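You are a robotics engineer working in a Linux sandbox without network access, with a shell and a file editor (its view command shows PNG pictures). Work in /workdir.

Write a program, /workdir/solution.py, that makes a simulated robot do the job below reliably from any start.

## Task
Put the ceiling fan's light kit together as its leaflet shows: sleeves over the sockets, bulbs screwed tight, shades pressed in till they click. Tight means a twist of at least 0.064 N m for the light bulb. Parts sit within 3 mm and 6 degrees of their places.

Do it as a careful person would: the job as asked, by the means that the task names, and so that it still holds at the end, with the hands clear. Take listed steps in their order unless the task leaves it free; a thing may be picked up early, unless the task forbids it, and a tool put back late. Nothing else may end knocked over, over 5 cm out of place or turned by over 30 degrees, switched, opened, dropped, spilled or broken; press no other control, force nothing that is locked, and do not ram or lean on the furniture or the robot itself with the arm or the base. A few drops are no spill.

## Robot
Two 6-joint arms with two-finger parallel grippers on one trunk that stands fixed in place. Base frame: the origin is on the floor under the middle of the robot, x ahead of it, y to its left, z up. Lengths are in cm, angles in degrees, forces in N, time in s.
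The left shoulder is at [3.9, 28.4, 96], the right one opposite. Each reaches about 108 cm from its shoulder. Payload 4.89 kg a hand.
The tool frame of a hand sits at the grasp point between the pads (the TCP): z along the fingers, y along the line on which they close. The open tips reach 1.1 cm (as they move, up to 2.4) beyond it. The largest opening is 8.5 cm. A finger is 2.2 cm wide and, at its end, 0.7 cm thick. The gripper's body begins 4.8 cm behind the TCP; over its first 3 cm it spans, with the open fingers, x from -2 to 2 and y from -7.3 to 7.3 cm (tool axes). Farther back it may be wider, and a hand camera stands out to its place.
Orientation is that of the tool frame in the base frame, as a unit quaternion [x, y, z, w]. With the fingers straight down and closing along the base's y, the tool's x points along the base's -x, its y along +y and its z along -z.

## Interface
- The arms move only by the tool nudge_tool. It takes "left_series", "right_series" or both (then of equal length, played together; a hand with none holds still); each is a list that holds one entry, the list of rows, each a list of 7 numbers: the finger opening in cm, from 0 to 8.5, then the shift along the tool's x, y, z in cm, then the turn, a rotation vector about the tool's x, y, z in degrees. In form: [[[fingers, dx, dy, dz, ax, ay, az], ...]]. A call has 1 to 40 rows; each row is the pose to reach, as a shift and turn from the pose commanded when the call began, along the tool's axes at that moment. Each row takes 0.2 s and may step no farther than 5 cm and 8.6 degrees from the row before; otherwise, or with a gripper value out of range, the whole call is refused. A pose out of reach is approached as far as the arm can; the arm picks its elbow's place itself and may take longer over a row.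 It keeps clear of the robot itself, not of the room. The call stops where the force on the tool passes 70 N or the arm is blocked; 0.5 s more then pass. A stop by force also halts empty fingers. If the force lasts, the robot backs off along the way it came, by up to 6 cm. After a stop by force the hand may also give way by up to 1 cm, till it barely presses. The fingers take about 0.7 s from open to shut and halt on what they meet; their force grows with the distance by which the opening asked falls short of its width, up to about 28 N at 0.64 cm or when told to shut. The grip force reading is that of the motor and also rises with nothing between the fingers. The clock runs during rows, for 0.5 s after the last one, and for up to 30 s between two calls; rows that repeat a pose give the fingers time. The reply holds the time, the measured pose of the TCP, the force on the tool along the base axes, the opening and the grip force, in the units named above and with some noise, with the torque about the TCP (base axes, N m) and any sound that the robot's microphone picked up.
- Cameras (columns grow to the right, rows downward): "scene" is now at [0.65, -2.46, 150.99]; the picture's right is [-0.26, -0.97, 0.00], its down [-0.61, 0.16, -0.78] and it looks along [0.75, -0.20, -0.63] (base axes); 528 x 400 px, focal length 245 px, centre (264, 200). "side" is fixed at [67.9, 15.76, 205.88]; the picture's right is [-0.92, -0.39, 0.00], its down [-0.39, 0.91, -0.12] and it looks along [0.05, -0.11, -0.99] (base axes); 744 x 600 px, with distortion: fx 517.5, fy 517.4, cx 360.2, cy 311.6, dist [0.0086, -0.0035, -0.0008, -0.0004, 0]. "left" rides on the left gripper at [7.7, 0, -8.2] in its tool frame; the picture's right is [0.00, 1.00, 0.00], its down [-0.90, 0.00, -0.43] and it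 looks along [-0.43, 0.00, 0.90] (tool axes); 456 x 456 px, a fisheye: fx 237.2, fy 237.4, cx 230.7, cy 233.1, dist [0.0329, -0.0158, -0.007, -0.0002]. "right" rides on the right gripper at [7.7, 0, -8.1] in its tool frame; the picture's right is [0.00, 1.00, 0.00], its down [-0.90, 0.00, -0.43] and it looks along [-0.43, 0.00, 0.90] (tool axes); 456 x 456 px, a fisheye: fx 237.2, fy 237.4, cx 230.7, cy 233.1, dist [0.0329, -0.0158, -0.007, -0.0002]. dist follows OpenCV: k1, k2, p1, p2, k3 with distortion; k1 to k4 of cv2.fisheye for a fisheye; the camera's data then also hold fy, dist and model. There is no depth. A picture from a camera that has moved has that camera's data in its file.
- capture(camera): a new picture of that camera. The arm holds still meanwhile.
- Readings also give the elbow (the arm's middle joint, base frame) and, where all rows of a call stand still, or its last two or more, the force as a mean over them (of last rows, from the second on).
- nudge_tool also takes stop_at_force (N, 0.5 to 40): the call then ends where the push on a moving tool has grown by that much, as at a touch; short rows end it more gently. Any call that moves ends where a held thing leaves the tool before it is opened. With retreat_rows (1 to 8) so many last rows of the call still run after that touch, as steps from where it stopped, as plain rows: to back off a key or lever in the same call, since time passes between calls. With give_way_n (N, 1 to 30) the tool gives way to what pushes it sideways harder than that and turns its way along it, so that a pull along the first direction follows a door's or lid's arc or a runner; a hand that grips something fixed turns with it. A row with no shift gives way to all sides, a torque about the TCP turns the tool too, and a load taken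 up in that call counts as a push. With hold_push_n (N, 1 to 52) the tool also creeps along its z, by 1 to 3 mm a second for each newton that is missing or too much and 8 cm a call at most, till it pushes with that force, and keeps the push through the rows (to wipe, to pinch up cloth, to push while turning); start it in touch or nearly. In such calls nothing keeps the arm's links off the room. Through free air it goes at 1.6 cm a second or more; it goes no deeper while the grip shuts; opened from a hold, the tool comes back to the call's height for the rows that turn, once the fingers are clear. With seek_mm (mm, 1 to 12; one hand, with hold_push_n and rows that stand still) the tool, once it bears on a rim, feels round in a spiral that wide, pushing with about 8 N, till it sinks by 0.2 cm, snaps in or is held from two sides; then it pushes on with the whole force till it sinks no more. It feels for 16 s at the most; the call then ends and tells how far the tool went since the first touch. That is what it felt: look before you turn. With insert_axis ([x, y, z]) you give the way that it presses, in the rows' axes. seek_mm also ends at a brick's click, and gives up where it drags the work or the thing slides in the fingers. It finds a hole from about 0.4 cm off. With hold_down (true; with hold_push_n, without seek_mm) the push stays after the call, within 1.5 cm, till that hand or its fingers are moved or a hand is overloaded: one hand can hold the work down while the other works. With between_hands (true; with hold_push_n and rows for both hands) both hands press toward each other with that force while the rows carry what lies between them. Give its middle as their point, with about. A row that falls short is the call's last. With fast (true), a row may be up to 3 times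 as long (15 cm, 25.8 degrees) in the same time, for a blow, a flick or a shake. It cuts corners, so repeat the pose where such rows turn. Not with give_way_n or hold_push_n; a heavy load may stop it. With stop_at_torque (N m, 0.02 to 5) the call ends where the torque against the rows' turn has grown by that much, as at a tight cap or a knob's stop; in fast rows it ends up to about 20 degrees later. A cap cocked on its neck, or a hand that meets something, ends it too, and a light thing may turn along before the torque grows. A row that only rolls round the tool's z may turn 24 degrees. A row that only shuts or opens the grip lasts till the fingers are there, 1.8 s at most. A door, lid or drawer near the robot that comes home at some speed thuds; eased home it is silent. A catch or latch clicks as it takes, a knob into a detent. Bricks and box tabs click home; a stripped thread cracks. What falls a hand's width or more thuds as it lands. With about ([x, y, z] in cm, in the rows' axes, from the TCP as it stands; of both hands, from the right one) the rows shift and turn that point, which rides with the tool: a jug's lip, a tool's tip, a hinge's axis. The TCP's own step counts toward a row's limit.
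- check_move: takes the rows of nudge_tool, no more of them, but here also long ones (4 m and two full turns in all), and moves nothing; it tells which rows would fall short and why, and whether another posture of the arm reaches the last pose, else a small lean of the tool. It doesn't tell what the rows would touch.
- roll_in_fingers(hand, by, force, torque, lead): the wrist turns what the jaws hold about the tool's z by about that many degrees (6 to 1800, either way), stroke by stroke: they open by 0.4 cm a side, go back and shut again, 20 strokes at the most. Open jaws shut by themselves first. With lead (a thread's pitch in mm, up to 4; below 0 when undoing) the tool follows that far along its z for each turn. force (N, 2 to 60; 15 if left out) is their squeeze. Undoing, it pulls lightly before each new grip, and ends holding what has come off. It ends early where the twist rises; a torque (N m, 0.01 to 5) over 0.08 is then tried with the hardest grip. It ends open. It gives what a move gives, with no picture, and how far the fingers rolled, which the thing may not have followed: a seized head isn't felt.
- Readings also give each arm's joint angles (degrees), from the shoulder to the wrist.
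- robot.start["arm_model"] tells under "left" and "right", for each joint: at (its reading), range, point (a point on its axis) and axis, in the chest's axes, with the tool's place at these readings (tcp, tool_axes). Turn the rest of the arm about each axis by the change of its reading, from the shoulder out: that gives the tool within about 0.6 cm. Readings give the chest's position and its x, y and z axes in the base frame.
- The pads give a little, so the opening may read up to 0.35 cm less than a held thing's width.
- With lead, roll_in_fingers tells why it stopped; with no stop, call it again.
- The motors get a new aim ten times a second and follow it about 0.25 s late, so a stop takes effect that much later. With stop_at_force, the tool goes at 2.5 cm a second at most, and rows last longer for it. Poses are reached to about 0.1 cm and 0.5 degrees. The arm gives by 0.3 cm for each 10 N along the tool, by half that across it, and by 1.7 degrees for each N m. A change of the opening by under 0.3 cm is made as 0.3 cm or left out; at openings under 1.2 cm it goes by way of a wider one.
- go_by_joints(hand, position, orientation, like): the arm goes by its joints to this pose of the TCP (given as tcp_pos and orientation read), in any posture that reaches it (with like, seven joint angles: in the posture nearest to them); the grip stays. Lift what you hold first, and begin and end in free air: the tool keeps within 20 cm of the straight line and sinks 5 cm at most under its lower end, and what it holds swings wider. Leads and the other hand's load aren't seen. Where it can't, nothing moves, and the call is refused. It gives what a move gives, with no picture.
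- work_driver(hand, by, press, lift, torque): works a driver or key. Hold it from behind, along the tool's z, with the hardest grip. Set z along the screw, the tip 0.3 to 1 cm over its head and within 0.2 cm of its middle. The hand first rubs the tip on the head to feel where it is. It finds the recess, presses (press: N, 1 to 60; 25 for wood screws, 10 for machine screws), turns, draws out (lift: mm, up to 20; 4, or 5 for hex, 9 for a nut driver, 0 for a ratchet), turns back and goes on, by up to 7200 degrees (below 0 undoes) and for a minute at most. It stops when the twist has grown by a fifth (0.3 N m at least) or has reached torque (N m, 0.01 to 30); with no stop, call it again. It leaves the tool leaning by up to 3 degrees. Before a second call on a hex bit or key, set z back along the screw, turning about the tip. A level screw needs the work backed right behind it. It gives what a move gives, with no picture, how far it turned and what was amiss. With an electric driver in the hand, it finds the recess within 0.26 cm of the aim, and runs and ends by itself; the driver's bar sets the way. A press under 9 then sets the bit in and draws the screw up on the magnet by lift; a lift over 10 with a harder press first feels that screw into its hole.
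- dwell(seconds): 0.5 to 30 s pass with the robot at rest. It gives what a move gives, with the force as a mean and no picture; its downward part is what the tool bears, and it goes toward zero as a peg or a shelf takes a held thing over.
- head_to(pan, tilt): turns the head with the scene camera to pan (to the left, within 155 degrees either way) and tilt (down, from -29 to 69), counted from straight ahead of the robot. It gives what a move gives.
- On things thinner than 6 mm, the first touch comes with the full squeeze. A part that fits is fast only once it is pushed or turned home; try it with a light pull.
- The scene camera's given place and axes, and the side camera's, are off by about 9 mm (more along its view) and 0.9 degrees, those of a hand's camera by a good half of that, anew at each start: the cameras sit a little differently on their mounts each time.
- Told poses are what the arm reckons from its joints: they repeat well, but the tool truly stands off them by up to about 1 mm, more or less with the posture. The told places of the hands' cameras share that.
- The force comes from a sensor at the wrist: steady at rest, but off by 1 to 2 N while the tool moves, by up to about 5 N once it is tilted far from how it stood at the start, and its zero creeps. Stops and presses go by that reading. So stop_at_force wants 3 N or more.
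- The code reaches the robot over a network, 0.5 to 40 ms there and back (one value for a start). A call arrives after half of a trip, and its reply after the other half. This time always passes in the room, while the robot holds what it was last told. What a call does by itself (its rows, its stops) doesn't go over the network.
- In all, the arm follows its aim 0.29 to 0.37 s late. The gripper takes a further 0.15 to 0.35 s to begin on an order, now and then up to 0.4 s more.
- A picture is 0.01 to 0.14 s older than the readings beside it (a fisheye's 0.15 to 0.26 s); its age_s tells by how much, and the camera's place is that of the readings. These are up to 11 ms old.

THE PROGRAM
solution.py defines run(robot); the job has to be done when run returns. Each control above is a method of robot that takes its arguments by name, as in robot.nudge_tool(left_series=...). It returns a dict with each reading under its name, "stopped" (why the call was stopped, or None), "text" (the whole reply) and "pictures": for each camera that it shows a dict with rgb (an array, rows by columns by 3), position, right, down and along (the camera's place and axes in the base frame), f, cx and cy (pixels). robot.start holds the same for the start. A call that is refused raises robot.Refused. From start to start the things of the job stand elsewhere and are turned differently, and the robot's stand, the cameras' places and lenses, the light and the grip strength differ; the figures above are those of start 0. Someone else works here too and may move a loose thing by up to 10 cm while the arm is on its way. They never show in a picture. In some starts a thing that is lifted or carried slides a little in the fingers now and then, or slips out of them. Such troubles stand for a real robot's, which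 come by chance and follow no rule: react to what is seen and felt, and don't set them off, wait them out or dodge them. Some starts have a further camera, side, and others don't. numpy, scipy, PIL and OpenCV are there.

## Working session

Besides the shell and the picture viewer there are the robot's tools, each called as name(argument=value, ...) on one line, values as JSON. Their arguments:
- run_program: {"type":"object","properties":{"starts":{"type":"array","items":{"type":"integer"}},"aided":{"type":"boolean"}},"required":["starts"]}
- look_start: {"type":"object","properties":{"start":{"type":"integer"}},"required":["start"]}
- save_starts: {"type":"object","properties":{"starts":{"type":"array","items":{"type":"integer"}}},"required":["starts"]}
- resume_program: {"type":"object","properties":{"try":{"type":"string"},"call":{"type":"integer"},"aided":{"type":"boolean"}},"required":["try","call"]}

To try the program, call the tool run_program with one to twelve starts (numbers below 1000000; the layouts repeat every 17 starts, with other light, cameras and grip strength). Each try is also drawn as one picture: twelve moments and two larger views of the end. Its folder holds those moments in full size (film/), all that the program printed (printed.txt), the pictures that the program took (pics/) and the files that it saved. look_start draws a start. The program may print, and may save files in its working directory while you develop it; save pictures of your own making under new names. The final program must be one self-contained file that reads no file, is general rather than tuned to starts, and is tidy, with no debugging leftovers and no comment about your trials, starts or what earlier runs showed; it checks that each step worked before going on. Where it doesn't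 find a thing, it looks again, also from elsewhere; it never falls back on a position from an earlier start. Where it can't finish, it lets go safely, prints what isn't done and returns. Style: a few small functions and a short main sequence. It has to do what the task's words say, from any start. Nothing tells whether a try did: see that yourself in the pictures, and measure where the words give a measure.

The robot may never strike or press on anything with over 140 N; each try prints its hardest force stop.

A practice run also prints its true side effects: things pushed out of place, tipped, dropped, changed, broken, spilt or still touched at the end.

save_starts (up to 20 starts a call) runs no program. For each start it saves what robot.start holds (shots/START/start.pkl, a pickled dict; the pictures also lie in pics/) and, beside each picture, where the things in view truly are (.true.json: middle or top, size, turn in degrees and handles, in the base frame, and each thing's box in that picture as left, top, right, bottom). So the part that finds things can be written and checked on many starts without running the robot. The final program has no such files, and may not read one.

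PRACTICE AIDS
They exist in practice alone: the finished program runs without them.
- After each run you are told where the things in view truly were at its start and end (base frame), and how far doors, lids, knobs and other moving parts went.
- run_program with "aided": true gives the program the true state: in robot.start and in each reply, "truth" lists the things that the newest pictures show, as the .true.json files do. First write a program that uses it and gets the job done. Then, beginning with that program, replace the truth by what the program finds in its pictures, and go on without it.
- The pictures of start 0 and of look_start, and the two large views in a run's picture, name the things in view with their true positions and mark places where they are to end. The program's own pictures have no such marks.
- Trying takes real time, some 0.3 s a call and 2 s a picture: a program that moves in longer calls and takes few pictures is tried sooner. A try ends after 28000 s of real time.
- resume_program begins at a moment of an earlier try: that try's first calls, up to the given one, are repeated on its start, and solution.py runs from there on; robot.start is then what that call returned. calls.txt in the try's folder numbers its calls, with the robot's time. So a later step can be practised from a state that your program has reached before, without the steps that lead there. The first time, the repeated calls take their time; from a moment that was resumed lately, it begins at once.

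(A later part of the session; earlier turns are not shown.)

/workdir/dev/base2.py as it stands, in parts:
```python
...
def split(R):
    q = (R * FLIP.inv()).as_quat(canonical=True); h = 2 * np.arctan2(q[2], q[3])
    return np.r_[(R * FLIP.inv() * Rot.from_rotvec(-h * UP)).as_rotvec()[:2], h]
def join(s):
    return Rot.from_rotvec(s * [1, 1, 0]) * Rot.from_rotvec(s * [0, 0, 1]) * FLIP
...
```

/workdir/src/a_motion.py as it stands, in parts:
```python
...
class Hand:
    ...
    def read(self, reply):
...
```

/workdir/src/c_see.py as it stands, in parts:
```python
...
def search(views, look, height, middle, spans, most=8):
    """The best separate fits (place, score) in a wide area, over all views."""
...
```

run_program(starts=[48,49,50,51,52,53,54,55,56,57,58,59], aided=false)

```text
start 48: the program ran to its end; ended at 749 s after 339 calls; force stops 0; side effects: none; picture: runs/036_start48/film.png
truly, at the start (base frame, cm): fan light fitter middle [81.4, -12.1, 89.6], turned -81.0 degrees; socket sleeve middle [75.5, 13.5, 87.5], turned 11.0 degrees; socket sleeve middle [80.0, 13.0, 87.5], turned 0.0 degrees; socket sleeve middle [95.0, 11.5, 87.5], turned -24.0 degrees; light bulb middle [75.5, 5.4, 90.5], turned 1.0 degrees; bell shade middle [77.0, -38.0, 90.2], turned 3.0 degrees; light bulb middle [82.0, 5.5, 90.5], turned 1.0 degrees; bell shade middle [92.3, -34.1, 90.2], turned -14.0 degrees; light bulb middle [88.5, 5.6, 90.5], turned 1.0 degrees; bell shade middle [87.5, -53.6, 90.2], turned 2.0 degrees; bulb holder middle [82.0, 5.5, 86.9], turned -89.0 degrees
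truly, at the end (base frame, cm): fan light fitter middle [84.7, 4.8, 91.8], turned 56.0 degrees; socket sleeve middle [79.5, 8.3, 93.8], turned 169.0 degrees; socket sleeve middle [85.7, -4.5, 93.7], turned 100.0 degrees; socket sleeve middle [93.6, 7.3, 93.7], turned 67.0 degrees; light bulb middle [79.5, 8.3, 98.2], turned -155.0 degrees; bell shade middle [77.0, -38.0, 90.2], turned 3.0 degrees; light bulb middle [85.7, -4.5, 98.1], turned 176.0 degrees; bell shade middle [92.3, -34.1, 90.2], turned -14.0 degrees; light bulb middle [93.7, 7.2, 98.8], turned -25.0 degrees; bell shade middle [87.5, -53.6, 90.2], turned 2.0 degrees; bulb holder middle [81.1, 6.0, 86.9], turned -89.0 degrees; hall chest first centre drawer middle [79.9, -3.0, 72.1], slid to 0.0 (shut 0.0, open 30.0); light kit leaflet middle [91.5, 37.0, 99.1], turned -91.0 degrees
truly, parts that move: hall chest first right drawer slides from 0 (shut) to 300 (open) mm: 0 at the start, 0 to 0 on the way, 0 at the end; hall chest first centre drawer slides from 0 (shut) to 300 (open) mm: 0 at the start, 0 to 0 on the way, 0 at the end; hall chest first left drawer slides from 0 (shut) to 300 (open) mm: 0 at the start, 0 to 0 on the way, 0 at the end; hall chest second centre drawer slides from 0 (shut) to 300 (open) mm: 0 at the start, 0 to 0 on the way, 0 at the end; hall chest second left drawer slides from 0 (shut) to 300 (open) mm: 0 at the start, 0 to 0 on the way, 0 at the end
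bulb 3: the socket does not look as it should
bulb 3: the right hand did not get there: stopped in row 7 (right hand): the held thing left the tool; the commanded pose is now the measured one
bulb 3: the right hand did not get there: 
bulb 3: the right hand did not get there: 
bulb 3: the right hand did not get there: 
bulb 3: the right hand did not get there: 
clearing the hand: the right hand did not get there: 
clearing the hand: the right hand did not get there: 
clearing the hand: the right hand did not get there: 
clearing the hand: the right hand did not get there: 
clearing the hand: the right hand did not get there: 
clearing the hand: the right hand did not get there: 
Not done: bulb 3, shade 1, shade 2, shade 3

start 49: the program ran to its end; ended at 988 s after 479 calls; force stops 0; side effects: none; picture: runs/036_start49/film.png
truly, at the start (base frame, cm): fan light fitter middle [88.4, -17.8, 89.6], turned -74.0 degrees; socket sleeve middle [75.1, 8.2, 87.5], turned 35.0 degrees; socket sleeve middle [75.6, 15.5, 87.5], turned -10.0 degrees; socket sleeve middle [87.0, 8.5, 87.5], turned -23.0 degrees; light bulb middle [74.2, 0.4, 90.5], turned -1.0 degrees; bell shade middle [74.8, -37.6, 90.2], turned 1.0 degrees; light bulb middle [80.7, 0.3, 90.5], turned -1.0 degrees; bell shade middle [98.9, -37.6, 90.2], turned -11.0 degrees; light bulb middle [87.2, 0.2, 90.5], turned -1.0 degrees; bell shade middle [81.7, -50.8, 90.2], turned 19.0 degrees; bulb holder middle [80.7, 0.3, 86.9], turned -91.0 degrees
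truly, at the end (base frame, cm): fan light fitter middle [88.5, -17.3, 89.6], turned -74.0 degrees; socket sleeve middle [94.4, -15.6, 91.5], turned -10.0 degrees; socket sleeve middle [80.7, -12.2, 91.5], turned -34.0 degrees; socket sleeve middle [84.6, -25.8, 91.5], turned -52.0 degrees; light bulb middle [94.4, -15.6, 96.0], turned 62.0 degrees; bell shade middle [94.4, -15.6, 94.2], turned 0.0 degrees; light bulb middle [80.6, -12.1, 96.0], turned 69.0 degrees; bell shade middle [84.6, -25.8, 94.2], turned 16.0 degrees; light bulb middle [84.6, -25.8, 96.0], turned 47.0 degrees; bell shade middle [80.6, -12.1, 94.2], turned 24.0 degrees
truly, parts that move: hall chest first right drawer slides from 0 (shut) to 300 (open) mm: 0 at the start, 0 to 0 on the way, 0 at the end; hall chest first centre drawer slides from 0 (shut) to 300 (open) mm: 0 at the start, 0 to 0 on the way, 0 at the end; hall chest first left drawer slides from 0 (shut) to 300 (open) mm: 0 at the start, 0 to 0 on the way, 0 at the end; hall chest second centre drawer slides from 0 (shut) to 300 (open) mm: 0 at the start, 0 to 0 on the way, 0 at the end; hall chest second left drawer slides from 0 (shut) to 300 (open) mm: 0 at the start, 0 to 0 on the way, 0 at the end; hall chest second right drawer slides from 0 (shut) to 300 (open) mm: 0 at the start, 0 to 0 on the way, 0 at the end
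The light kit is together.

start 50: the program ran to its end; ended at 270 s after 137 calls; force stops 11, the hardest at 96 N; side effects: fan bulb0 is still touched; picture: runs/036_start50/film.png
truly, at the start (base frame, cm): fan light fitter middle [87.8, -14.4, 89.6], turned -121.0 degrees; socket sleeve middle [73.2, 16.1, 87.5], turned -8.0 degrees; socket sleeve middle [80.1, 13.9, 87.5], turned 29.0 degrees; socket sleeve middle [86.8, 10.9, 87.5], turned -31.0 degrees; light bulb middle [76.9, 4.5, 90.5], turned -2.0 degrees; bell shade middle [76.8, -36.5, 90.2], turned -13.0 degrees; light bulb middle [83.4, 4.2, 90.5], turned -2.0 degrees; bell shade middle [95.2, -40.3, 90.2], turned 10.0 degrees; light bulb middle [89.9, 4.0, 90.5], turned -2.0 degrees; bell shade middle [88.3, -55.2, 90.2], turned 0.0 degrees
truly, at the end (base frame, cm): fan light fitter middle [78.4, 4.4, 97.0], turned -94.0 degrees; socket sleeve middle [81.6, 4.2, 102.6], turned 12.0 degrees; socket sleeve middle [73.1, 11.9, 94.2], turned 51.0 degrees; socket sleeve middle [72.1, -2.3, 94.3], turned -14.0 degrees; light bulb middle [78.2, 4.5, 106.4], turned 23.0 degrees; bell shade middle [76.8, -36.5, 90.2], turned -13.0 degrees; light bulb middle [83.2, 4.3, 90.5], turned -2.0 degrees; bell shade middle [95.2, -40.3, 90.2], turned 10.0 degrees; light bulb middle [89.7, 4.0, 90.5], turned -2.0 degrees; bell shade middle [88.3, -55.2, 90.2], turned 0.0 degrees; bulb holder middle [83.2, 4.3, 86.9], turned -92.0 degrees; hall chest first centre drawer middle [79.9, -3.0, 72.1], slid to 0.0 (shut 0.0, open 30.0); light kit leaflet middle [88.6, 38.6, 99.1], turned -93.0 degrees
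truly, parts that move: hall chest first right drawer slides from 0 (shut) to 300 (open) mm: 0 at the start, 0 to 0 on the way, 0 at the end; hall chest first centre drawer slides from 0 (shut) to 300 (open) mm: 0 at the start, 0 to 0 on the way, 0 at the end; hall chest first left drawer slides from 0 (shut) to 300 (open) mm: 0 at the start, 0 to 0 on the way, 0 at the end; hall chest second centre drawer slides from 0 (shut) to 300 (open) mm: 0 at the start, 0 to 0 on the way, 0 at the end; hall chest second left drawer slides from 0 (shut) to 300 (open) mm: 0 at the start, 0 to 0 on the way, 0 at the end
bulb 1: the socket does not look as it should
bulb 1: the right hand did not get there: stopped in row 7 (right hand): the force on the tool passed its limit at 96 N (the readings are from after the stop); the commanded pose is now the measured one
bulb 1: the right hand did not get there: stopped in row 7 (right hand): the force on the tool passed its limit at 96 N (the readings are from after the stop); the commanded pose is now the measured one
bulb 1: the right hand did not get there: stopped in row 7 (right hand): the force on the tool passed its limit at 96 N (the readings are from after the stop); the commanded pose is now the measured one
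bulb 1: the right hand did not get there: stopped in row 7 (right hand): the force on the tool passed its limit at 94 N (the readings are from after the stop); the commanded pose is now the measured one
bulb 1: the right hand did not get there: stopped in row 7 (right hand): the force on the tool passed its limit at 94 N (the readings are from after the stop); the commanded pose is now the measured one
clearing the hand: the right hand did not get there: stopped in row 7 (right hand): the force on the tool passed its limit at 95 N (the readings are from after the stop); the commanded pose is now the measured one
clearing the hand: the right hand did not get there: stopped in row 7 (right hand): the force on the tool passed its limit at 94 N (the readings are from after the stop); the commanded pose is now the measured one
clearing the hand: the right hand did not get there: stopped in row 7 (right hand): the force on the tool passed its limit at 91 N (the readings are from after the stop); the commanded pose is now the measured one
clearing the hand: the right hand did not get there: stopped in row 7 (right hand): the force on the tool passed its limit at 92 N (the readings are from after the stop); the commanded pose is now the measured one
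clearing the hand: the right hand did not get there: stopped in row 7 (right hand): the force on the tool passed its limit at 91 N (the readings are from after the stop); the commanded pose is now the measured one
clearing the hand: the right hand did not get there: stopped in row 7 (right hand): the force on the tool passed its limit at 91 N (the readings are from after the stop); the commanded pose is now the measured one
Not done: bulb 1, bulb 2, bulb 3, shade 1, shade 2, shade 3

start 51: the program ran to its end; ended at 1093 s after 524 calls; force stops 0; side effects: none; picture: runs/036_start51/film.png
truly, at the start (base frame, cm): fan light fitter middle [81.9, -18.0, 89.6], turned -102.0 degrees; socket sleeve middle [71.0, 16.3, 87.5], turned -15.0 degrees; socket sleeve middle [69.5, 10.3, 87.5], turned -11.0 degrees; socket sleeve middle [100.6, 15.0, 87.5], turned -28.0 degrees; light bulb middle [71.6, 3.9, 90.5], turned -9.0 degrees; bell shade middle [74.9, -38.2, 90.2], turned 5.0 degrees; light bulb middle [78.0, 2.9, 90.5], turned -9.0 degrees; bell shade middle [94.4, -37.1, 90.2], turned -7.0 degrees; light bulb middle [84.4, 1.8, 90.5], turned -9.0 degrees; bell shade middle [74.6, -53.0, 90.2], turned -26.0 degrees; light kit leaflet middle [84.9, 38.7, 99.1], turned -90.0 degrees
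truly, at the end (base frame, cm): fan light fitter middle [81.9, -18.4, 89.6], turned -103.0 degrees; socket sleeve middle [77.6, -10.1, 91.5], turned -18.0 degrees; socket sleeve middle [87.9, -19.7, 91.5], turned 55.0 degrees; socket sleeve middle [74.4, -23.9, 91.5], turned -49.0 degrees; light bulb middle [87.9, -19.8, 96.0], turned 73.0 degrees; bell shade middle [87.9, -19.8, 94.2], turned 61.0 degrees; light bulb middle [77.6, -10.1, 96.0], turned 74.0 degrees; bell shade middle [74.3, -23.9, 94.2], turned 6.0 degrees; light bulb middle [74.3, -23.9, 96.0], turned 38.0 degrees; bell shade middle [77.6, -10.1, 94.2], turned -30.0 degrees
truly, parts that move: hall chest first right drawer slides from 0 (shut) to 300 (open) mm: 0 at the start, 0 to 0 on the way, 0 at the end; hall chest first centre drawer slides from 0 (shut) to 300 (open) mm: 0 at the start, 0 to 0 on the way, 0 at the end; hall chest first left drawer slides from 0 (shut) to 300 (open) mm: 0 at the start, 0 to 0 on the way, 0 at the end; hall chest second centre drawer slides from 0 (shut) to 300 (open) mm: 0 at the start, 0 to 0 on the way, 0 at the end; hall chest second left drawer slides from 0 (shut) to 300 (open) mm: 0 at the start, 0 to 0 on the way, 0 at the end; hall chest second right drawer slides from 0 (shut) to 300 (open) mm: 0 at the start, 0 to 0 on the way, 0 at the end
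sleeve 2: the socket does not look as it should
The light kit is together.

start 52: the program ran to its end; ended at 1040 s after 486 calls; force stops 0; side effects: none; picture: runs/036_start52/film.png
truly, at the start (base frame, cm): fan light fitter middle [84.1, -13.6, 89.6], turned -102.0 degrees; socket sleeve middle [69.7, 12.2, 87.5], turned -14.0 degrees; socket sleeve middle [82.3, 12.7, 87.5], turned 2.0 degrees; socket sleeve middle [92.2, 12.8, 87.5], turned -8.0 degrees; light bulb middle [75.5, 4.6, 90.5], turned -5.0 degrees; bell shade middle [73.1, -37.7, 90.2], turned 11.0 degrees; light bulb middle [82.0, 4.0, 90.5], turned -5.0 degrees; bell shade middle [88.4, -35.6, 90.2], turned 12.0 degrees; light bulb middle [88.5, 3.5, 90.5], turned -5.0 degrees; bell shade middle [80.3, -51.0, 90.2], turned 4.0 degrees; bulb holder middle [82.0, 4.0, 86.9], turned -95.0 degrees; light kit leaflet middle [91.6, 38.5, 99.1], turned -86.0 degrees
truly, at the end (base frame, cm): fan light fitter middle [84.3, -14.6, 89.6], turned -104.0 degrees; socket sleeve middle [90.3, -16.0, 91.5], turned -13.0 degrees; socket sleeve middle [80.2, -6.2, 91.5], turned -3.0 degrees; socket sleeve middle [76.8, -20.1, 91.5], turned -80.0 degrees; light bulb middle [90.3, -16.1, 96.0], turned 73.0 degrees; bell shade middle [90.3, -16.1, 94.2], turned 53.0 degrees; light bulb middle [80.1, -6.2, 96.0], turned 60.0 degrees; bell shade middle [76.7, -20.0, 94.2], turned 22.0 degrees; light bulb middle [76.7, -20.0, 96.0], turned 63.0 degrees; bell shade middle [80.1, -6.2, 94.2], turned -2.0 degrees
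truly, parts that move: hall chest first right drawer slides from 0 (shut) to 300 (open) mm: 0 at the start, 0 to 0 on the way, 0 at the end; hall chest first centre drawer slides from 0 (shut) to 300 (open) mm: 0 at the start, 0 to 0 on the way, 0 at the end; hall chest first left drawer slides from 0 (shut) to 300 (open) mm: 0 at the start, 0 to 0 on the way, 0 at the end; hall chest second centre drawer slides from 0 (shut) to 300 (open) mm: 0 at the start, 0 to 0 on the way, 0 at the end; hall chest second right drawer slides from 0 (shut) to 300 (open) mm: 0 at the start, 0 to 0 on the way, 0 at the end
The light kit is together.

start 53: the program ran to its end; ended at 1018 s after 495 calls; force stops 0; side effects: none; picture: runs/036_start53/film.png
truly, at the start (base frame, cm): fan light fitter middle [86.8, -18.2, 89.6], turned -95.0 degrees; socket sleeve middle [83.3, 6.7, 87.5], turned -29.0 degrees; socket sleeve middle [75.3, 7.3, 87.5], turned 18.0 degrees; socket sleeve middle [88.9, 9.5, 87.5], turned 13.0 degrees; light bulb middle [69.9, -0.9, 90.5], turned -2.0 degrees; bell shade middle [75.1, -38.1, 90.2], turned 4.0 degrees; light bulb middle [76.4, -1.1, 90.5], turned -2.0 degrees; bell shade middle [92.2, -37.3, 90.2], turned 17.0 degrees; light bulb middle [82.9, -1.3, 90.5], turned -2.0 degrees; bell shade middle [83.0, -52.3, 90.2], turned 12.0 degrees
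truly, at the end (base frame, cm): fan light fitter middle [87.1, -18.6, 89.6], turned -97.0 degrees; socket sleeve middle [81.9, -10.8, 91.5], turned -70.0 degrees; socket sleeve middle [93.2, -19.3, 91.5], turned 16.0 degrees; socket sleeve middle [80.2, -24.9, 91.5], turned -8.0 degrees; light bulb middle [93.2, -19.3, 96.0], turned 64.0 degrees; bell shade middle [93.2, -19.3, 94.2], turned 42.0 degrees; light bulb middle [81.8, -10.8, 96.0], turned 75.0 degrees; bell shade middle [80.2, -24.9, 94.2], turned 22.0 degrees; light bulb middle [80.2, -24.9, 96.0], turned 83.0 degrees; bell shade middle [81.8, -10.8, 94.2], turned 10.0 degrees
truly, parts that move: hall chest first right drawer slides from 0 (shut) to 300 (open) mm: 0 at the start, 0 to 0 on the way, 0 at the end; hall chest first centre drawer slides from 0 (shut) to 300 (open) mm: 0 at the start, 0 to 0 on the way, 0 at the end; hall chest first left drawer slides from 0 (shut) to 300 (open) mm: 0 at the start, 0 to 0 on the way, 0 at the end; hall chest second centre drawer slides from 0 (shut) to 300 (open) mm: 0 at the start, 0 to 0 on the way, 0 at the end; hall chest second right drawer slides from 0 (shut) to 300 (open) mm: 0 at the start, 0 to 0 on the way, 0 at the end
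The light kit is together.

start 54: the program ran to its end; ended at 1017 s after 503 calls; force stops 0; side effects: none; picture: runs/036_start54/film.png
truly, at the start (base frame, cm): fan light fitter middle [87.0, -13.4, 89.6], turned -59.0 degrees; socket sleeve middle [69.4, 16.3, 87.5], turned 24.0 degrees; socket sleeve middle [82.2, 14.8, 87.5], turned -16.0 degrees; socket sleeve middle [90.6, 12.8, 87.5], turned -35.0 degrees; light bulb middle [71.3, 5.4, 90.5], turned -2.0 degrees; bell shade middle [73.5, -35.1, 90.2], turned 19.0 degrees; light bulb middle [77.8, 5.2, 90.5], turned -2.0 degrees; bell shade middle [96.5, -37.7, 90.2], turned -9.0 degrees; light bulb middle [84.3, 5.0, 90.5], turned -2.0 degrees; bell shade middle [93.7, -54.8, 90.2], turned 2.0 degrees; bulb holder middle [77.8, 5.2, 86.9], turned -92.0 degrees
truly, at the end (base frame, cm): fan light fitter middle [86.6, -12.8, 89.6], turned -63.0 degrees; socket sleeve middle [92.1, -10.1, 91.5], turned 23.0 degrees; socket sleeve middle [84.4, -21.9, 91.5], turned -40.0 degrees; socket sleeve middle [77.9, -9.3, 91.5], turned -93.0 degrees; light bulb middle [92.1, -10.0, 96.0], turned 60.0 degrees; bell shade middle [92.1, -10.0, 94.2], turned 17.0 degrees; light bulb middle [84.3, -21.9, 96.0], turned 67.0 degrees; bell shade middle [77.9, -9.3, 94.2], turned -6.0 degrees; light bulb middle [77.9, -9.3, 96.0], turned 29.0 degrees; bell shade middle [84.3, -21.9, 94.2], turned 33.0 degrees
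truly, parts that move: hall chest first right drawer slides from 0 (shut) to 300 (open) mm: 0 at the start, 0 to 0 on the way, 0 at the end; hall chest first centre drawer slides from 0 (shut) to 300 (open) mm: 0 at the start, 0 to 0 on the way, 0 at the end; hall chest first left drawer slides from 0 (shut) to 300 (open) mm: 0 at the start, 0 to 0 on the way, 0 at the end; hall chest second centre drawer slides from 0 (shut) to 300 (open) mm: 0 at the start, 0 to 0 on the way, 0 at the end; hall chest second left drawer slides from 0 (shut) to 300 (open) mm: 0 at the start, 0 to 0 on the way, 0 at the end; hall chest second right drawer slides from 0 (shut) to 300 (open) mm: 0 at the start, 0 to 0 on the way, 0 at the end
bulb 1: the right hand did not get there: 
The light kit is together.

start 55: the program ran to its end; ended at 1196 s after 589 calls; force stops 0; side effects: none; picture: runs/036_start55/film.png
truly, at the start (base frame, cm): fan light fitter middle [83.4, -17.1, 89.6], turned -98.0 degrees; socket sleeve middle [71.2, 14.4, 87.5], turned 31.0 degrees; socket sleeve middle [80.1, 13.2, 87.5], turned 0.0 degrees; socket sleeve middle [98.1, 0.7, 87.5], turned -3.0 degrees; light bulb middle [73.5, 4.9, 90.5], turned 6.0 degrees; bell shade middle [76.9, -36.9, 90.2], turned -2.0 degrees; light bulb middle [80.0, 5.6, 90.5], turned 6.0 degrees; bell shade middle [92.9, -36.9, 90.2], turned -5.0 degrees; light bulb middle [86.5, 6.3, 90.5], turned 6.0 degrees; bell shade middle [81.5, -53.1, 90.2], turned -24.0 degrees
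truly, at the end (base frame, cm): fan light fitter middle [84.1, -17.0, 89.6], turned -102.0 degrees; socket sleeve middle [90.1, -18.3, 91.5], turned 32.0 degrees; socket sleeve middle [79.6, -8.8, 91.5], turned -47.0 degrees; socket sleeve middle [76.7, -22.7, 91.5], turned -10.0 degrees; light bulb middle [90.2, -18.3, 96.0], turned 81.0 degrees; bell shade middle [90.2, -18.3, 94.2], turned 37.0 degrees; light bulb middle [79.6, -8.8, 96.0], turned 69.0 degrees; bell shade middle [76.7, -22.7, 94.2], turned 13.0 degrees; light bulb middle [76.7, -22.7, 96.0], turned 49.0 degrees; bell shade middle [79.6, -8.8, 94.2], turned -24.0 degrees
truly, parts that move: hall chest first right drawer slides from 0 (shut) to 300 (open) mm: 0 at the start, 0 to 0 on the way, 0 at the end; hall chest first centre drawer slides from 0 (shut) to 300 (open) mm: 0 at the start, 0 to 0 on the way, 0 at the end; hall chest first left drawer slides from 0 (shut) to 300 (open) mm: 0 at the start, 0 to 0 on the way, 0 at the end; hall chest second centre drawer slides from 0 (shut) to 300 (open) mm: 0 at the start, 0 to 0 on the way, 0 at the end; hall chest second left drawer slides from 0 (shut) to 300 (open) mm: 0 at the start, 0 to 0 on the way, 0 at the end; hall chest second right drawer slides from 0 (shut) to 300 (open) mm: 0 at the start, 0 to 0 on the way, 0 at the end
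sleeve 1: the socket does not look as it should
bulb 1: the right hand did not get there: 
shade 1: the shade is not where it was
The light kit is together.

start 56: the program ran to its end; ended at 1159 s after 525 calls; force stops 0; side effects: none; picture: runs/036_start56/film.png
truly, at the start (base frame, cm): fan light fitter middle [86.3, -18.8, 89.6], turned -80.0 degrees; socket sleeve middle [73.3, 12.5, 87.5], turned -16.0 degrees; socket sleeve middle [89.0, 8.6, 87.5], turned -7.0 degrees; socket sleeve middle [83.4, 11.4, 87.5], turned -20.0 degrees; light bulb middle [72.6, 1.5, 90.5], turned -8.0 degrees; bell shade middle [73.2, -38.0, 90.2], turned 6.0 degrees; light bulb middle [79.0, 0.5, 90.5], turned -8.0 degrees; bell shade middle [90.1, -38.3, 90.2], turned -4.0 degrees; light bulb middle [85.4, -0.4, 90.5], turned -8.0 degrees; bell shade middle [91.1, -53.3, 90.2], turned 2.0 degrees
truly, at the end (base frame, cm): fan light fitter middle [86.2, -18.7, 89.6], turned -80.0 degrees; socket sleeve middle [92.3, -17.6, 91.5], turned -13.0 degrees; socket sleeve middle [79.0, -12.8, 91.5], turned -46.0 degrees; socket sleeve middle [81.5, -26.7, 91.5], turned -42.0 degrees; light bulb middle [92.3, -17.6, 96.0], turned 67.0 degrees; bell shade middle [92.3, -17.6, 94.2], turned -11.0 degrees; light bulb middle [79.0, -12.7, 96.0], turned 71.0 degrees; bell shade middle [79.0, -12.7, 94.2], turned -10.0 degrees; light bulb middle [81.4, -26.7, 96.0], turned 39.0 degrees; bell shade middle [81.4, -26.7, 94.2], turned 26.0 degrees
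truly, parts that move: hall chest first right drawer slides from 0 (shut) to 300 (open) mm: 0 at the start, 0 to 0 on the way, 0 at the end; hall chest first centre drawer slides from 0 (shut) to 300 (open) mm: 0 at the start, 0 to 0 on the way, 0 at the end; hall chest first left drawer slides from 0 (shut) to 300 (open) mm: 0 at the start, 0 to 0 on the way, 0 at the end; hall chest second centre drawer slides from 0 (shut) to 300 (open) mm: 0 at the start, 0 to 0 on the way, 0 at the end; hall chest second right drawer slides from 0 (shut) to 300 (open) mm: 0 at the start, 0 to 0 on the way, 0 at the end
sleeve 2: the sleeve is not where it was
The light kit is together.

start 57: the program ran to its end; ended at 1066 s after 535 calls; force stops 0; side effects: none; picture: runs/036_start57/film.png
truly, at the start (base frame, cm): fan light fitter middle [83.8, -19.4, 89.6], turned -91.0 degrees; socket sleeve middle [80.8, 8.6, 87.5], turned -18.0 degrees; socket sleeve middle [78.2, 16.4, 87.5], turned 17.0 degrees; socket sleeve middle [76.0, 5.5, 87.5], turned 11.0 degrees; light bulb middle [73.6, -1.8, 90.5], turned 0.0 degrees; bell shade middle [74.3, -37.1, 90.2], turned -6.0 degrees; light bulb middle [80.1, -1.7, 90.5], turned 0.0 degrees; bell shade middle [97.3, -38.9, 90.2], turned 6.0 degrees; light bulb middle [86.6, -1.7, 90.5], turned 0.0 degrees; bell shade middle [89.6, -55.0, 90.2], turned 20.0 degrees; bulb holder middle [80.1, -1.7, 86.9], turned -90.0 degrees
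truly, at the end (base frame, cm): fan light fitter middle [83.4, -19.8, 89.6], turned -93.0 degrees; socket sleeve middle [77.7, -12.3, 91.5], turned -38.0 degrees; socket sleeve middle [77.0, -26.6, 91.5], turned -10.0 degrees; socket sleeve middle [89.6, -20.1, 91.5], turned -32.0 degrees; light bulb middle [89.6, -20.1, 96.0], turned 72.0 degrees; bell shade middle [89.6, -20.1, 94.2], turned 34.0 degrees; light bulb middle [77.6, -12.4, 96.0], turned 54.0 degrees; bell shade middle [76.9, -26.5, 94.2], turned 26.0 degrees; light bulb middle [76.9, -26.5, 96.0], turned 49.0 degrees; bell shade middle [77.6, -12.4, 94.2], turned 33.0 degrees
truly, parts that move: hall chest first right drawer slides from 0 (shut) to 300 (open) mm: 0 at the start, 0 to 0 on the way, 0 at the end; hall chest first centre drawer slides from 0 (shut) to 300 (open) mm: 0 at the start, 0 to 0 on the way, 0 at the end; hall chest first left drawer slides from 0 (shut) to 300 (open) mm: 0 at the start, 0 to 0 on the way, 0 at the end; hall chest second centre drawer slides from 0 (shut) to 300 (open) mm: 0 at the start, 0 to 0 on the way, 0 at the end; hall chest second left drawer slides from 0 (shut) to 300 (open) mm: 0 at the start, 0 to 0 on the way, 0 at the end; hall chest second right drawer slides from 0 (shut) to 300 (open) mm: 0 at the start, 0 to 0 on the way, 0 at the end
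sleeve 2: the socket does not look as it should
bulb 1: the right hand did not get there: 
bulb 1: the right hand did not get there: 
bulb 1: the right hand did not get there: 
The light kit is together.

start 58: the program ran to its end; ended at 1106 s after 503 calls; force stops 0; side effects: none; picture: runs/036_start58/film.png
truly, at the start (base frame, cm): fan light fitter middle [87.9, -14.1, 89.6], turned -58.0 degrees; socket sleeve middle [69.9, 15.8, 87.5], turned -20.0 degrees; socket sleeve middle [78.0, 14.8, 87.5], turned -29.0 degrees; socket sleeve middle [87.0, 13.0, 87.5], turned 0.0 degrees; light bulb middle [77.1, 6.7, 90.5], turned 2.0 degrees; bell shade middle [76.0, -37.4, 90.2], turned 3.0 degrees; light bulb middle [83.6, 6.9, 90.5], turned 2.0 degrees; bell shade middle [97.7, -40.0, 90.2], turned -1.0 degrees; light bulb middle [90.1, 7.1, 90.5], turned 2.0 degrees; bell shade middle [84.7, -51.5, 90.2], turned -11.0 degrees; bulb holder middle [83.6, 6.9, 86.9], turned -88.0 degrees; light kit leaflet middle [94.3, 37.5, 99.1], turned -91.0 degrees
truly, at the end (base frame, cm): fan light fitter middle [88.1, -12.8, 89.6], turned -66.0 degrees; socket sleeve middle [93.8, -10.3, 91.5], turned -21.0 degrees; socket sleeve middle [85.5, -21.7, 91.5], turned -75.0 degrees; socket sleeve middle [79.7, -8.8, 91.5], turned -13.0 degrees; light bulb middle [93.8, -10.3, 96.0], turned 55.0 degrees; bell shade middle [93.8, -10.3, 94.2], turned 6.0 degrees; light bulb middle [85.4, -21.8, 96.0], turned 37.0 degrees; bell shade middle [79.7, -8.8, 94.2], turned 16.0 degrees; light bulb middle [79.7, -8.8, 96.0], turned 43.0 degrees; bell shade middle [85.4, -21.8, 94.2], turned 5.0 degrees
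truly, parts that move: hall chest first right drawer slides from 0 (shut) to 300 (open) mm: 0 at the start, 0 to 0 on the way, 0 at the end; hall chest first centre drawer slides from 0 (shut) to 300 (open) mm: 0 at the start, 0 to 0 on the way, 0 at the end; hall chest first left drawer slides from 0 (shut) to 300 (open) mm: 0 at the start, 0 to 0 on the way, 0 at the end; hall chest second centre drawer slides from 0 (shut) to 300 (open) mm: 0 at the start, 0 to 0 on the way, 0 at the end; hall chest second left drawer slides from 0 (shut) to 300 (open) mm: 0 at the start, 0 to 0 on the way, 0 at the end; hall chest second right drawer slides from 0 (shut) to 300 (open) mm: 0 at the start, 0 to 0 on the way, 0 at the end
bulb 1: the right hand did not get there: 
bulb 1: the right hand did not get there: 
bulb 1: the right hand did not get there: 
The light kit is together.

start 59: the program ran to its end; ended at 1050 s after 499 calls; force stops 0; side effects: none; picture: runs/036_start59/film.png
truly, at the start (base frame, cm): fan light fitter middle [80.4, -16.2, 89.6], turned -123.0 degrees; socket sleeve middle [71.9, 14.2, 87.5], turned -11.0 degrees; socket sleeve middle [80.0, 12.9, 87.5], turned -3.0 degrees; socket sleeve middle [94.8, 3.1, 87.5], turned -25.0 degrees; light bulb middle [74.4, 2.6, 90.5], turned 12.0 degrees; bell shade middle [73.5, -37.7, 90.2], turned -4.0 degrees; light bulb middle [80.8, 3.9, 90.5], turned 12.0 degrees; bell shade middle [87.7, -37.5, 90.2], turned -17.0 degrees; light bulb middle [87.2, 5.3, 90.5], turned 12.0 degrees; bell shade middle [93.8, -53.2, 90.2], turned 26.0 degrees; light kit leaflet middle [87.1, 36.9, 99.1], turned -90.0 degrees; bulb holder middle [80.8, 3.9, 86.9], turned -78.0 degrees
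truly, at the end (base frame, cm): fan light fitter middle [80.2, -16.0, 89.6], turned -124.0 degrees; socket sleeve middle [85.3, -19.5, 91.5], turned -9.0 degrees; socket sleeve middle [79.1, -6.7, 91.5], turned -54.0 degrees; socket sleeve middle [71.1, -18.5, 91.5], turned -26.0 degrees; light bulb middle [85.3, -19.5, 96.0], turned 76.0 degrees; bell shade middle [85.3, -19.5, 94.2], turned 25.0 degrees; light bulb middle [79.0, -6.7, 96.0], turned 75.0 degrees; bell shade middle [79.0, -6.7, 94.2], turned -27.0 degrees; light bulb middle [71.1, -18.5, 96.0], turned 67.0 degrees; bell shade middle [71.1, -18.5, 94.2], turned 57.0 degrees
truly, parts that move: hall chest first right drawer slides from 0 (shut) to 300 (open) mm: 0 at the start, 0 to 0 on the way, 0 at the end; hall chest first centre drawer slides from 0 (shut) to 300 (open) mm: 0 at the start, 0 to 0 on the way, 0 at the end; hall chest first left drawer slides from 0 (shut) to 300 (open) mm: 0 at the start, 0 to 0 on the way, 0 at the end; hall chest second centre drawer slides from 0 (shut) to 300 (open) mm: 0 at the start, 0 to 0 on the way, 0 at the end; hall chest second left drawer slides from 0 (shut) to 300 (open) mm: 0 at the start, 0 to 0 on the way, 0 at the end; hall chest second right drawer slides from 0 (shut) to 300 (open) mm: 0 at the start, 0 to 0 on the way, 0 at the end
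The light kit is together.
```

```bash
cd /workdir && for r in 50 48; do echo == $r; n=$(grep -n "thread_takes/stroke" runs/036_start$r/log.txt | tail -1 | cut -d: -f1); sed -n "$((n-8)),$((n+14))p" runs/036_start$r/log.txt | cut -c1-150; done
```

```text
== 50
92 picture 092_put_on_line_up
>> fitter (1, 1, 1) 0 [0.04 0.05 0.04] [-0.03 -0.02] 0.71
>> slide [0.00 0.00 0.00] [-0.00 -0.00 0.00]
93 t181 r put_on/line_up/go [90.73 -18.40 104.57] zyz [ 60 170   2] F [-0.2  0.  -0.1] tw -0.04 w 3.46 
94 t184 r put_on/line_up/go [93.20 -17.67 99.49] zyz [ 58 170   0] F [ 0.5  0.8 -0.5] tw -0.03 w 3.46 
95 t187 r put_on/lower/shift [93.12 -17.69 97.95] zyz [ 59 170   2] F [-2.7 -0.4 -0.8] tw -0.02 w 3.46  the force on the tool changed by as much as wa
96 t204 r put_on/lower/shift [93.63 -18.46 97.68] zyz [ 59 169   1] F [6.4 0.1 4.6] tw -0.03 w 3.46 
>> lowered 6.96 6.90 None
97 t207 r thread_takes/stroke/shift [93.56 -18.33 97.62] zyz [-26 169   1] F [4.1 0.6 4.3] tw -0.03 w 3.46 
98 t208 r put_on/thread_takes/shift [93.56 -18.34 97.62] zyz [-26 169   1] F [4.1 0.9 2.7] tw -0.03 w 3.46 
99 t209 r put_on/thread_takes/shift [93.56 -18.34 97.62] zyz [-26 169   1] F [3.9 1.  0.8] tw -0.01 w 3.46 
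100 t210 r put_on/thread_takes/shift [93.56 -18.34 97.62] zyz [-26 169   2] F [ 3.8  1.  -0.4] tw -0.03 w 3.46 
101 t212 r put_on/thread_takes/shift [93.56 -18.34 97.62] zyz [-26 169   2] F [ 3.9  1.4 -0.5] tw -0.01 w 3.46 
102 t213 r put_on/thread_takes/shift [93.55 -18.34 97.62] zyz [-26 169   1] F [ 3.8  1.1 -2.4] tw -0.01 w 3.46 
103 t215 r line_up/hover/go [90.37 -19.11 106.98] zyz [-26 169   1] F [  0.    1.4 -13.1] tw -0.01 w 3.38 
104 t219 r line_up/hover/go [89.67 -18.63 106.83] zyz [ 59 170   2] F [  0.5   0.9 -13.9] tw -0.02 w 3.38 
105 picture 105_put_on_line_up
>> fitter (1, 1, 1) 0 [0.55 -1.00 -0.48] [0.00 0.00] 0.08
106 t223 r set_down/hover/go [76.65 4.57 107.09] zyz [ -1 170   1] F [ 3.2  0.5 -1.9] tw -0.08 w 3.35 
107 t225 r back_off/set_down/go [76.79 4.97 104.17] zyz [  3 170   4] F [ 1.   0.9 -0.4] tw -0.02 w 3.53  the force on the tool passed its limit at 96
108 t226 r set_down/hover/go [76.80 4.89 106.56] zyz [  4 169   5] F [ -0.3   0.3 -13.5] tw 0.00 w 3.49 
109 t228 r set_down/hover/go [76.92 4.59 106.85] zyz [ -3 170  -1] F [  0.    1.2 -13.8] tw -0.03 w 3.49 
110 t230 r back_off/set_down/go [76.97 4.49 104.71] zyz [  5 170   6] F [ 0.2  0.5 -3.2] tw -0.02 w 3.53  the force on the tool passed its limit at 96
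== 48
304 picture 304_put_on_line_up
>> fitter (2, 2, 1) 2 [-0.00 -0.14 -0.03] [0.00 0.00] 0.70
>> slide [0.00 0.00 0.00] [-0.00 -0.00 0.00]
305 t666 r put_on/line_up/go [76.27 -20.08 104.57] zyz [ 75 165   0] F [-0.2 -0.3  0.2] tw 0.02 w 3.43 
306 t669 r put_on/line_up/go [76.33 -20.28 99.48] zyz [ 75 165   0] F [-0.9 -0.5  0.7] tw 0.02 w 3.43 
307 t672 r put_on/lower/shift [76.31 -20.29 97.85] zyz [ 75 165   0] F [-2.5 -0.5 -0.2] tw 0.05 w 3.43  the force on the tool changed by as much as wa
308 t689 r put_on/lower/shift [76.29 -20.65 97.70] zyz [ 77 165   1] F [4.7 1.5 5.2] tw -0.00 w 3.43 
>> lowered 7.03 6.90 None
309 t693 r thread_takes/stroke/shift [76.07 -20.27 97.61] zyz [-44 165   0] F [-0.3  0.3  5.4] tw 0.01 w 3.43 
310 t695 r put_on/thread_takes/shift [76.07 -20.27 97.61] zyz [-44 165   0] F [0.2 0.6 3.8] tw 0.01 w 3.43 
311 t696 r put_on/thread_takes/shift [76.07 -20.27 97.61] zyz [-44 165   0] F [1.3 1.3 2.5] tw 0.03 w 3.43 
312 t697 r put_on/thread_takes/shift [76.07 -20.27 97.61] zyz [-44 165   0] F [1.6 1.5 0.8] tw 0.03 w 3.43 
313 t698 r put_on/thread_takes/shift [76.07 -20.27 97.61] zyz [-44 165   0] F [1.9 1.8 1.1] tw 0.04 w 3.43 
314 t700 r put_on/thread_takes/shift [76.07 -20.27 97.61] zyz [-44 165   0] F [ 1.8  2.  -1. ] tw 0.04 w 3.43 
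315 t701 r line_up/hover/go [76.08 -20.29 106.99] zyz [-46 165  -1] F [  0.6   0.5 -12.6] tw 0.00 w 3.41 
316 t706 r line_up/hover/go [76.22 -20.26 106.74] zyz [ 75 166   0] F [ -0.5  -0.7 -13.7] tw 0.02 w 3.41 
317 picture 317_put_on_line_up
>> fitter (2, 2, 1) 2 [0.01 0.52 -0.17] [0.00 0.01] 0.03
318 t710 r set_down/hover/go [84.38 3.40 107.05] zyz [ 31 165   1] F [ -1.   -1.3 -11.6] tw 0.01 w 3.41 
319 t712 r back_off/set_down/go [86.85 4.89 98.61] zyz [ 31 164   1] F [-0.4  0.3  0.7] tw 0.01 w 2.55  the held thing left the tool; the commanded po
320 t713 r set_down/hover/go [84.74 3.69 106.79] zyz [ 31 164   1] F [-0.8  0.   0.3] tw 0.02 w 2.55 
321 t715 r set_down/hover/go [84.55 3.35 106.80] zyz [ 30 165   0] F [-0.7 -0.7  0. ] tw 0.00 w 2.55 
322 t718 r back_off/set_down/go [88.24 5.10 95.76] zyz [ 25 164  -5] F [ 1.4 -7.8 28.5] tw -0.10 w 2.84 
```

```bash
cd /workdir && python3 - <<'E'
import glob,re
for f in sorted(glob.glob('runs/036_*/log.txt')):
    L=open(f).read().splitlines(); out=[]
    for i,l in enumerate(L):
        if 'thread_takes/stroke' in l:
            F=lambda x:float(re.search(r'F \[([^\]]*)\]',x)[1].split()[2]); Z=lambda x:float(re.search(r' \[([^\]]*)\]',x)[1].split()[2])
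            j=max(k for k in range(i) if 'line_up/go' in L[k]); k=i+1; seq=[]
            while 'thread_takes/shift' in L[k]: seq.append(F(L[k])-F(L[j])); k+=1
            az=lambda x:int(re.search(r'zyz \[([^\]]*)\]',x)[1].split()[0])+0
            out.append(f"[{F(l)-F(L[j]):.1f}{'T' if 'torque' in l else ''}|"+' '.join(f'{v:.1f}' for v in seq)+f"|dz {Z(L[k-1])-Z(l):.2f}]")
    print(f[9:16],*out)
E
```

```text
start48 [2.1|2.0 1.2 0.5 0.0 0.2|dz 0.30] [0.0|-2.3 -4.3|dz 0.00] [0.1|-1.5 -3.1|dz 0.01] [4.7|3.1 1.8 0.1 0.4 -1.7|dz 0.00]
start49 [-0.7|-2.5 -6.1|dz 0.00] [-0.2|-2.7 -5.7|dz 0.01] [-0.8|-2.1 -3.8|dz 0.01]
start50 [4.8|3.2 1.3 0.1 0.0 -1.9|dz 0.00]
start51 [0.1|-0.4 -0.2 -0.4 -0.3 -0.2|dz 0.46] [0.4|-0.9 -2.9 -4.1|dz 0.05] [0.6|-1.4 -1.1 -3.3|dz 0.00] [-0.7|-2.3 -2.0 -4.1|dz 0.04]
start52 [1.5|1.3 0.1 -1.6 -3.3|dz 0.01] [0.9|-0.8 -0.7 -2.6 -4.3|dz 0.00] [5.1|4.1 2.7 0.9 -0.7 -4.0|dz 0.02]
start53 [-0.8|-2.2 -2.5 -5.9|dz 0.01] [-0.3|-2.7 -2.8 -5.7|dz 0.01] [0.4|-2.5 -5.2|dz 0.01]
start54 [-0.5|-0.3 -3.0 -6.3|dz 0.01] [0.0|-2.8 -5.8|dz 0.00] [3.1|0.9 -0.7 -2.4 -2.4 -4.2|dz 0.00]
start55 [-0.5|-0.9 -0.9 -1.4 -1.6 -1.3|dz 0.35] [0.0|0.0 0.0 0.3 1.0 0.6|dz 0.35] [-1.5|-3.7|dz 0.00] [-3.1|-3.1|dz 0.00] [-1.2|-2.7 -4.8|dz 0.00]
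start56 [-3.4|-3.1|dz 0.01] [-0.2|-0.1 0.0 -0.4 -0.2 0.0|dz 0.37] [-0.9|-2.7 -2.6 -4.1|dz 0.01] [-0.3|-2.2 -2.0 -4.7|dz 0.03]
start57 [-0.7|-0.5 -2.1 -5.7|dz 0.01] [1.7|0.2 -0.4 -1.0 -0.1 0.4|dz 0.37] [-1.4|-3.2|dz 0.00] [-0.2|-2.8 -3.2|dz 0.01]
start58 [1.9|0.2 -2.3 -5.1|dz 0.01] [0.0|-0.6 -0.3 -0.4 -0.9 -0.8|dz 0.45] [-0.3|-1.9 -3.4|dz 0.02] [4.1|2.2 2.3 0.6 1.4 2.2|dz 0.38] [1.4|-0.1 -0.1 -4.5|dz 0.03]
start59 [0.7|-1.8 -4.8|dz 0.00] [-0.5|-3.4|dz 0.00] [-0.1|-1.7 -1.9 -5.9|dz 0.00]
```

```bash
cd /workdir && python3 - <<'E'
import glob,re
for r in (54,55,57,58,51):
    L=open(f'runs/036_start{r}/log.txt').read().splitlines()
    for i,l in enumerate(L):
        if ('back_off' in l or 'set_down' in l) and not any(k in L[i-1] for k in ('back_off','set_down','lowered','let_go','lower/')) and 'hand_over' not in l and 'withdraw' not in l:
            print('--',r); print('\n'.join(x[:135] for x in L[i-3:i]))
E
```

```text
-- 54
498 t1008 r look_at_socket/hover/go [77.74 -9.25 106.83] zyz [ 15 160   0] F [-0.2 -0.2 -0.6] tw 0.01 w 8.53 
499 picture 499_install_look_at_socket
>> fitter (3, 3, 3) 2 [-0.00 -0.02 0.03] [0.01 0.01] 0.96
-- 55
37 t75 r line_up/hover/go [87.98 -18.34 101.75] zyz [-37 180 -53] F [-0.8  0.5 -0.1] tw 0.02 w 2.3 
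38 picture 038_put_on_line_up
>> fitter (0, 0, 0) 0 [-0.03 0.04 0.01] [-0.06 -0.00] 0.22
-- 55
>> fitter (1, 1, 1) 0 [0.17 0.03 -0.09] [-0.07 0.01] 0.70
>> slide [0.00 0.00 0.00] [6.98 -5.63 0.00]
152 t320 r put_on/line_up/go [87.57 -18.65 105.60] zyz [135 178  60] F [-1.  -0.1 -0.2] tw 0.02 w 3.43 
-- 55
469 t988 r take/hover/go [72.87 -38.49 110.78] zyz [ 22 147  89] F [-0.3 -1.6 -1.2] tw 0.06 w 2.96 
470 picture 470_fetch_and_put_on_take
>> refind shade [77.07 -36.86] [-1.17 -0.32] 0.07
-- 55
584 t1188 r look_at_socket/hover/go [76.50 -22.69 106.78] zyz [ 15 160   0] F [-0.8 -1.  -0.1] tw 0.05 w 8.5 
585 picture 585_install_look_at_socket
>> fitter (3, 3, 3) 2 [0.01 0.03 -0.01] [-0.01 -0.00] 0.97
-- 57
65 t129 r look_at_socket/hover/go [77.65 -12.29 106.85] zyz [ 11 175  -4] F [-0.5 -0.2 -0.5] tw -0.01 w 4.0 
66 picture 066_install_look_at_socket
>> fitter (1, 1, 0) 1 [-0.05 0.01 0.04] [-0.00 -0.03] 0.31
-- 57
530 t1058 r look_at_socket/hover/go [76.58 -26.65 106.92] zyz [ 15 160   0] F [-1.1 -0.8 -1.2] tw -0.03 w 8.53 
531 picture 531_install_look_at_socket
>> fitter (3, 3, 3) 2 [-0.01 0.02 -0.01] [0.02 -0.00] 0.96
-- 58
498 t1096 r look_at_socket/hover/go [79.62 -8.64 106.75] zyz [ 15 160   0] F [-0.8  0.7 -0.7] tw -0.06 w 8.52 
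499 picture 499_install_look_at_socket
>> fitter (3, 3, 3) 2 [-0.02 -0.01 0.04] [0.03 0.02] 0.94
-- 51
65 t131 r look_at_socket/hover/go [77.56 -9.79 106.79] zyz [-109  180 -124] F [ 0.  -0.2 -0.7] tw -0.00 w 4.03 
66 picture 066_install_look_at_socket
>> fitter (1, 1, 0) 1 [0.03 -0.07 -0.02] [0.14 0.00] 0.34
-- 51
>> fitter (1, 1, 0) 1 [-0.04 -0.00 0.08] [-0.00 0.07] 0.54
>> chosen sleeve 2 -3.12 45 [100.70 15.00]
>> hand over -1.44 37.50 [94.89 8.80] 1.30
-- 51
94 t195 l hand_over/take/go [99.61 14.87 90.08] zyz [  5 143  -1] F [ 1.6 -1.4  1.5] tw -0.04 w 3.96 
95 t197 l take/grip/shift [99.59 14.86 90.09] zyz [  5 143  -1] F [ 1.3 -1.3  1.5] tw -0.04 w 2.37 
96 t199 l hand_over/take/go [99.59 14.86 93.03] zyz [  5 142   0] F [ 1.5 -1.   1. ] tw -0.02 w 2.37 
-- 51
519 t1085 r look_at_socket/hover/go [74.27 -23.93 106.78] zyz [ 15 160   0] F [ 0.3 -0.4 -1.1] tw 0.02 w 8.47 
520 picture 520_install_look_at_socket
>> fitter (3, 3, 3) 2 [-0.02 -0.02 -0.02] [0.01 0.00] 0.97
```

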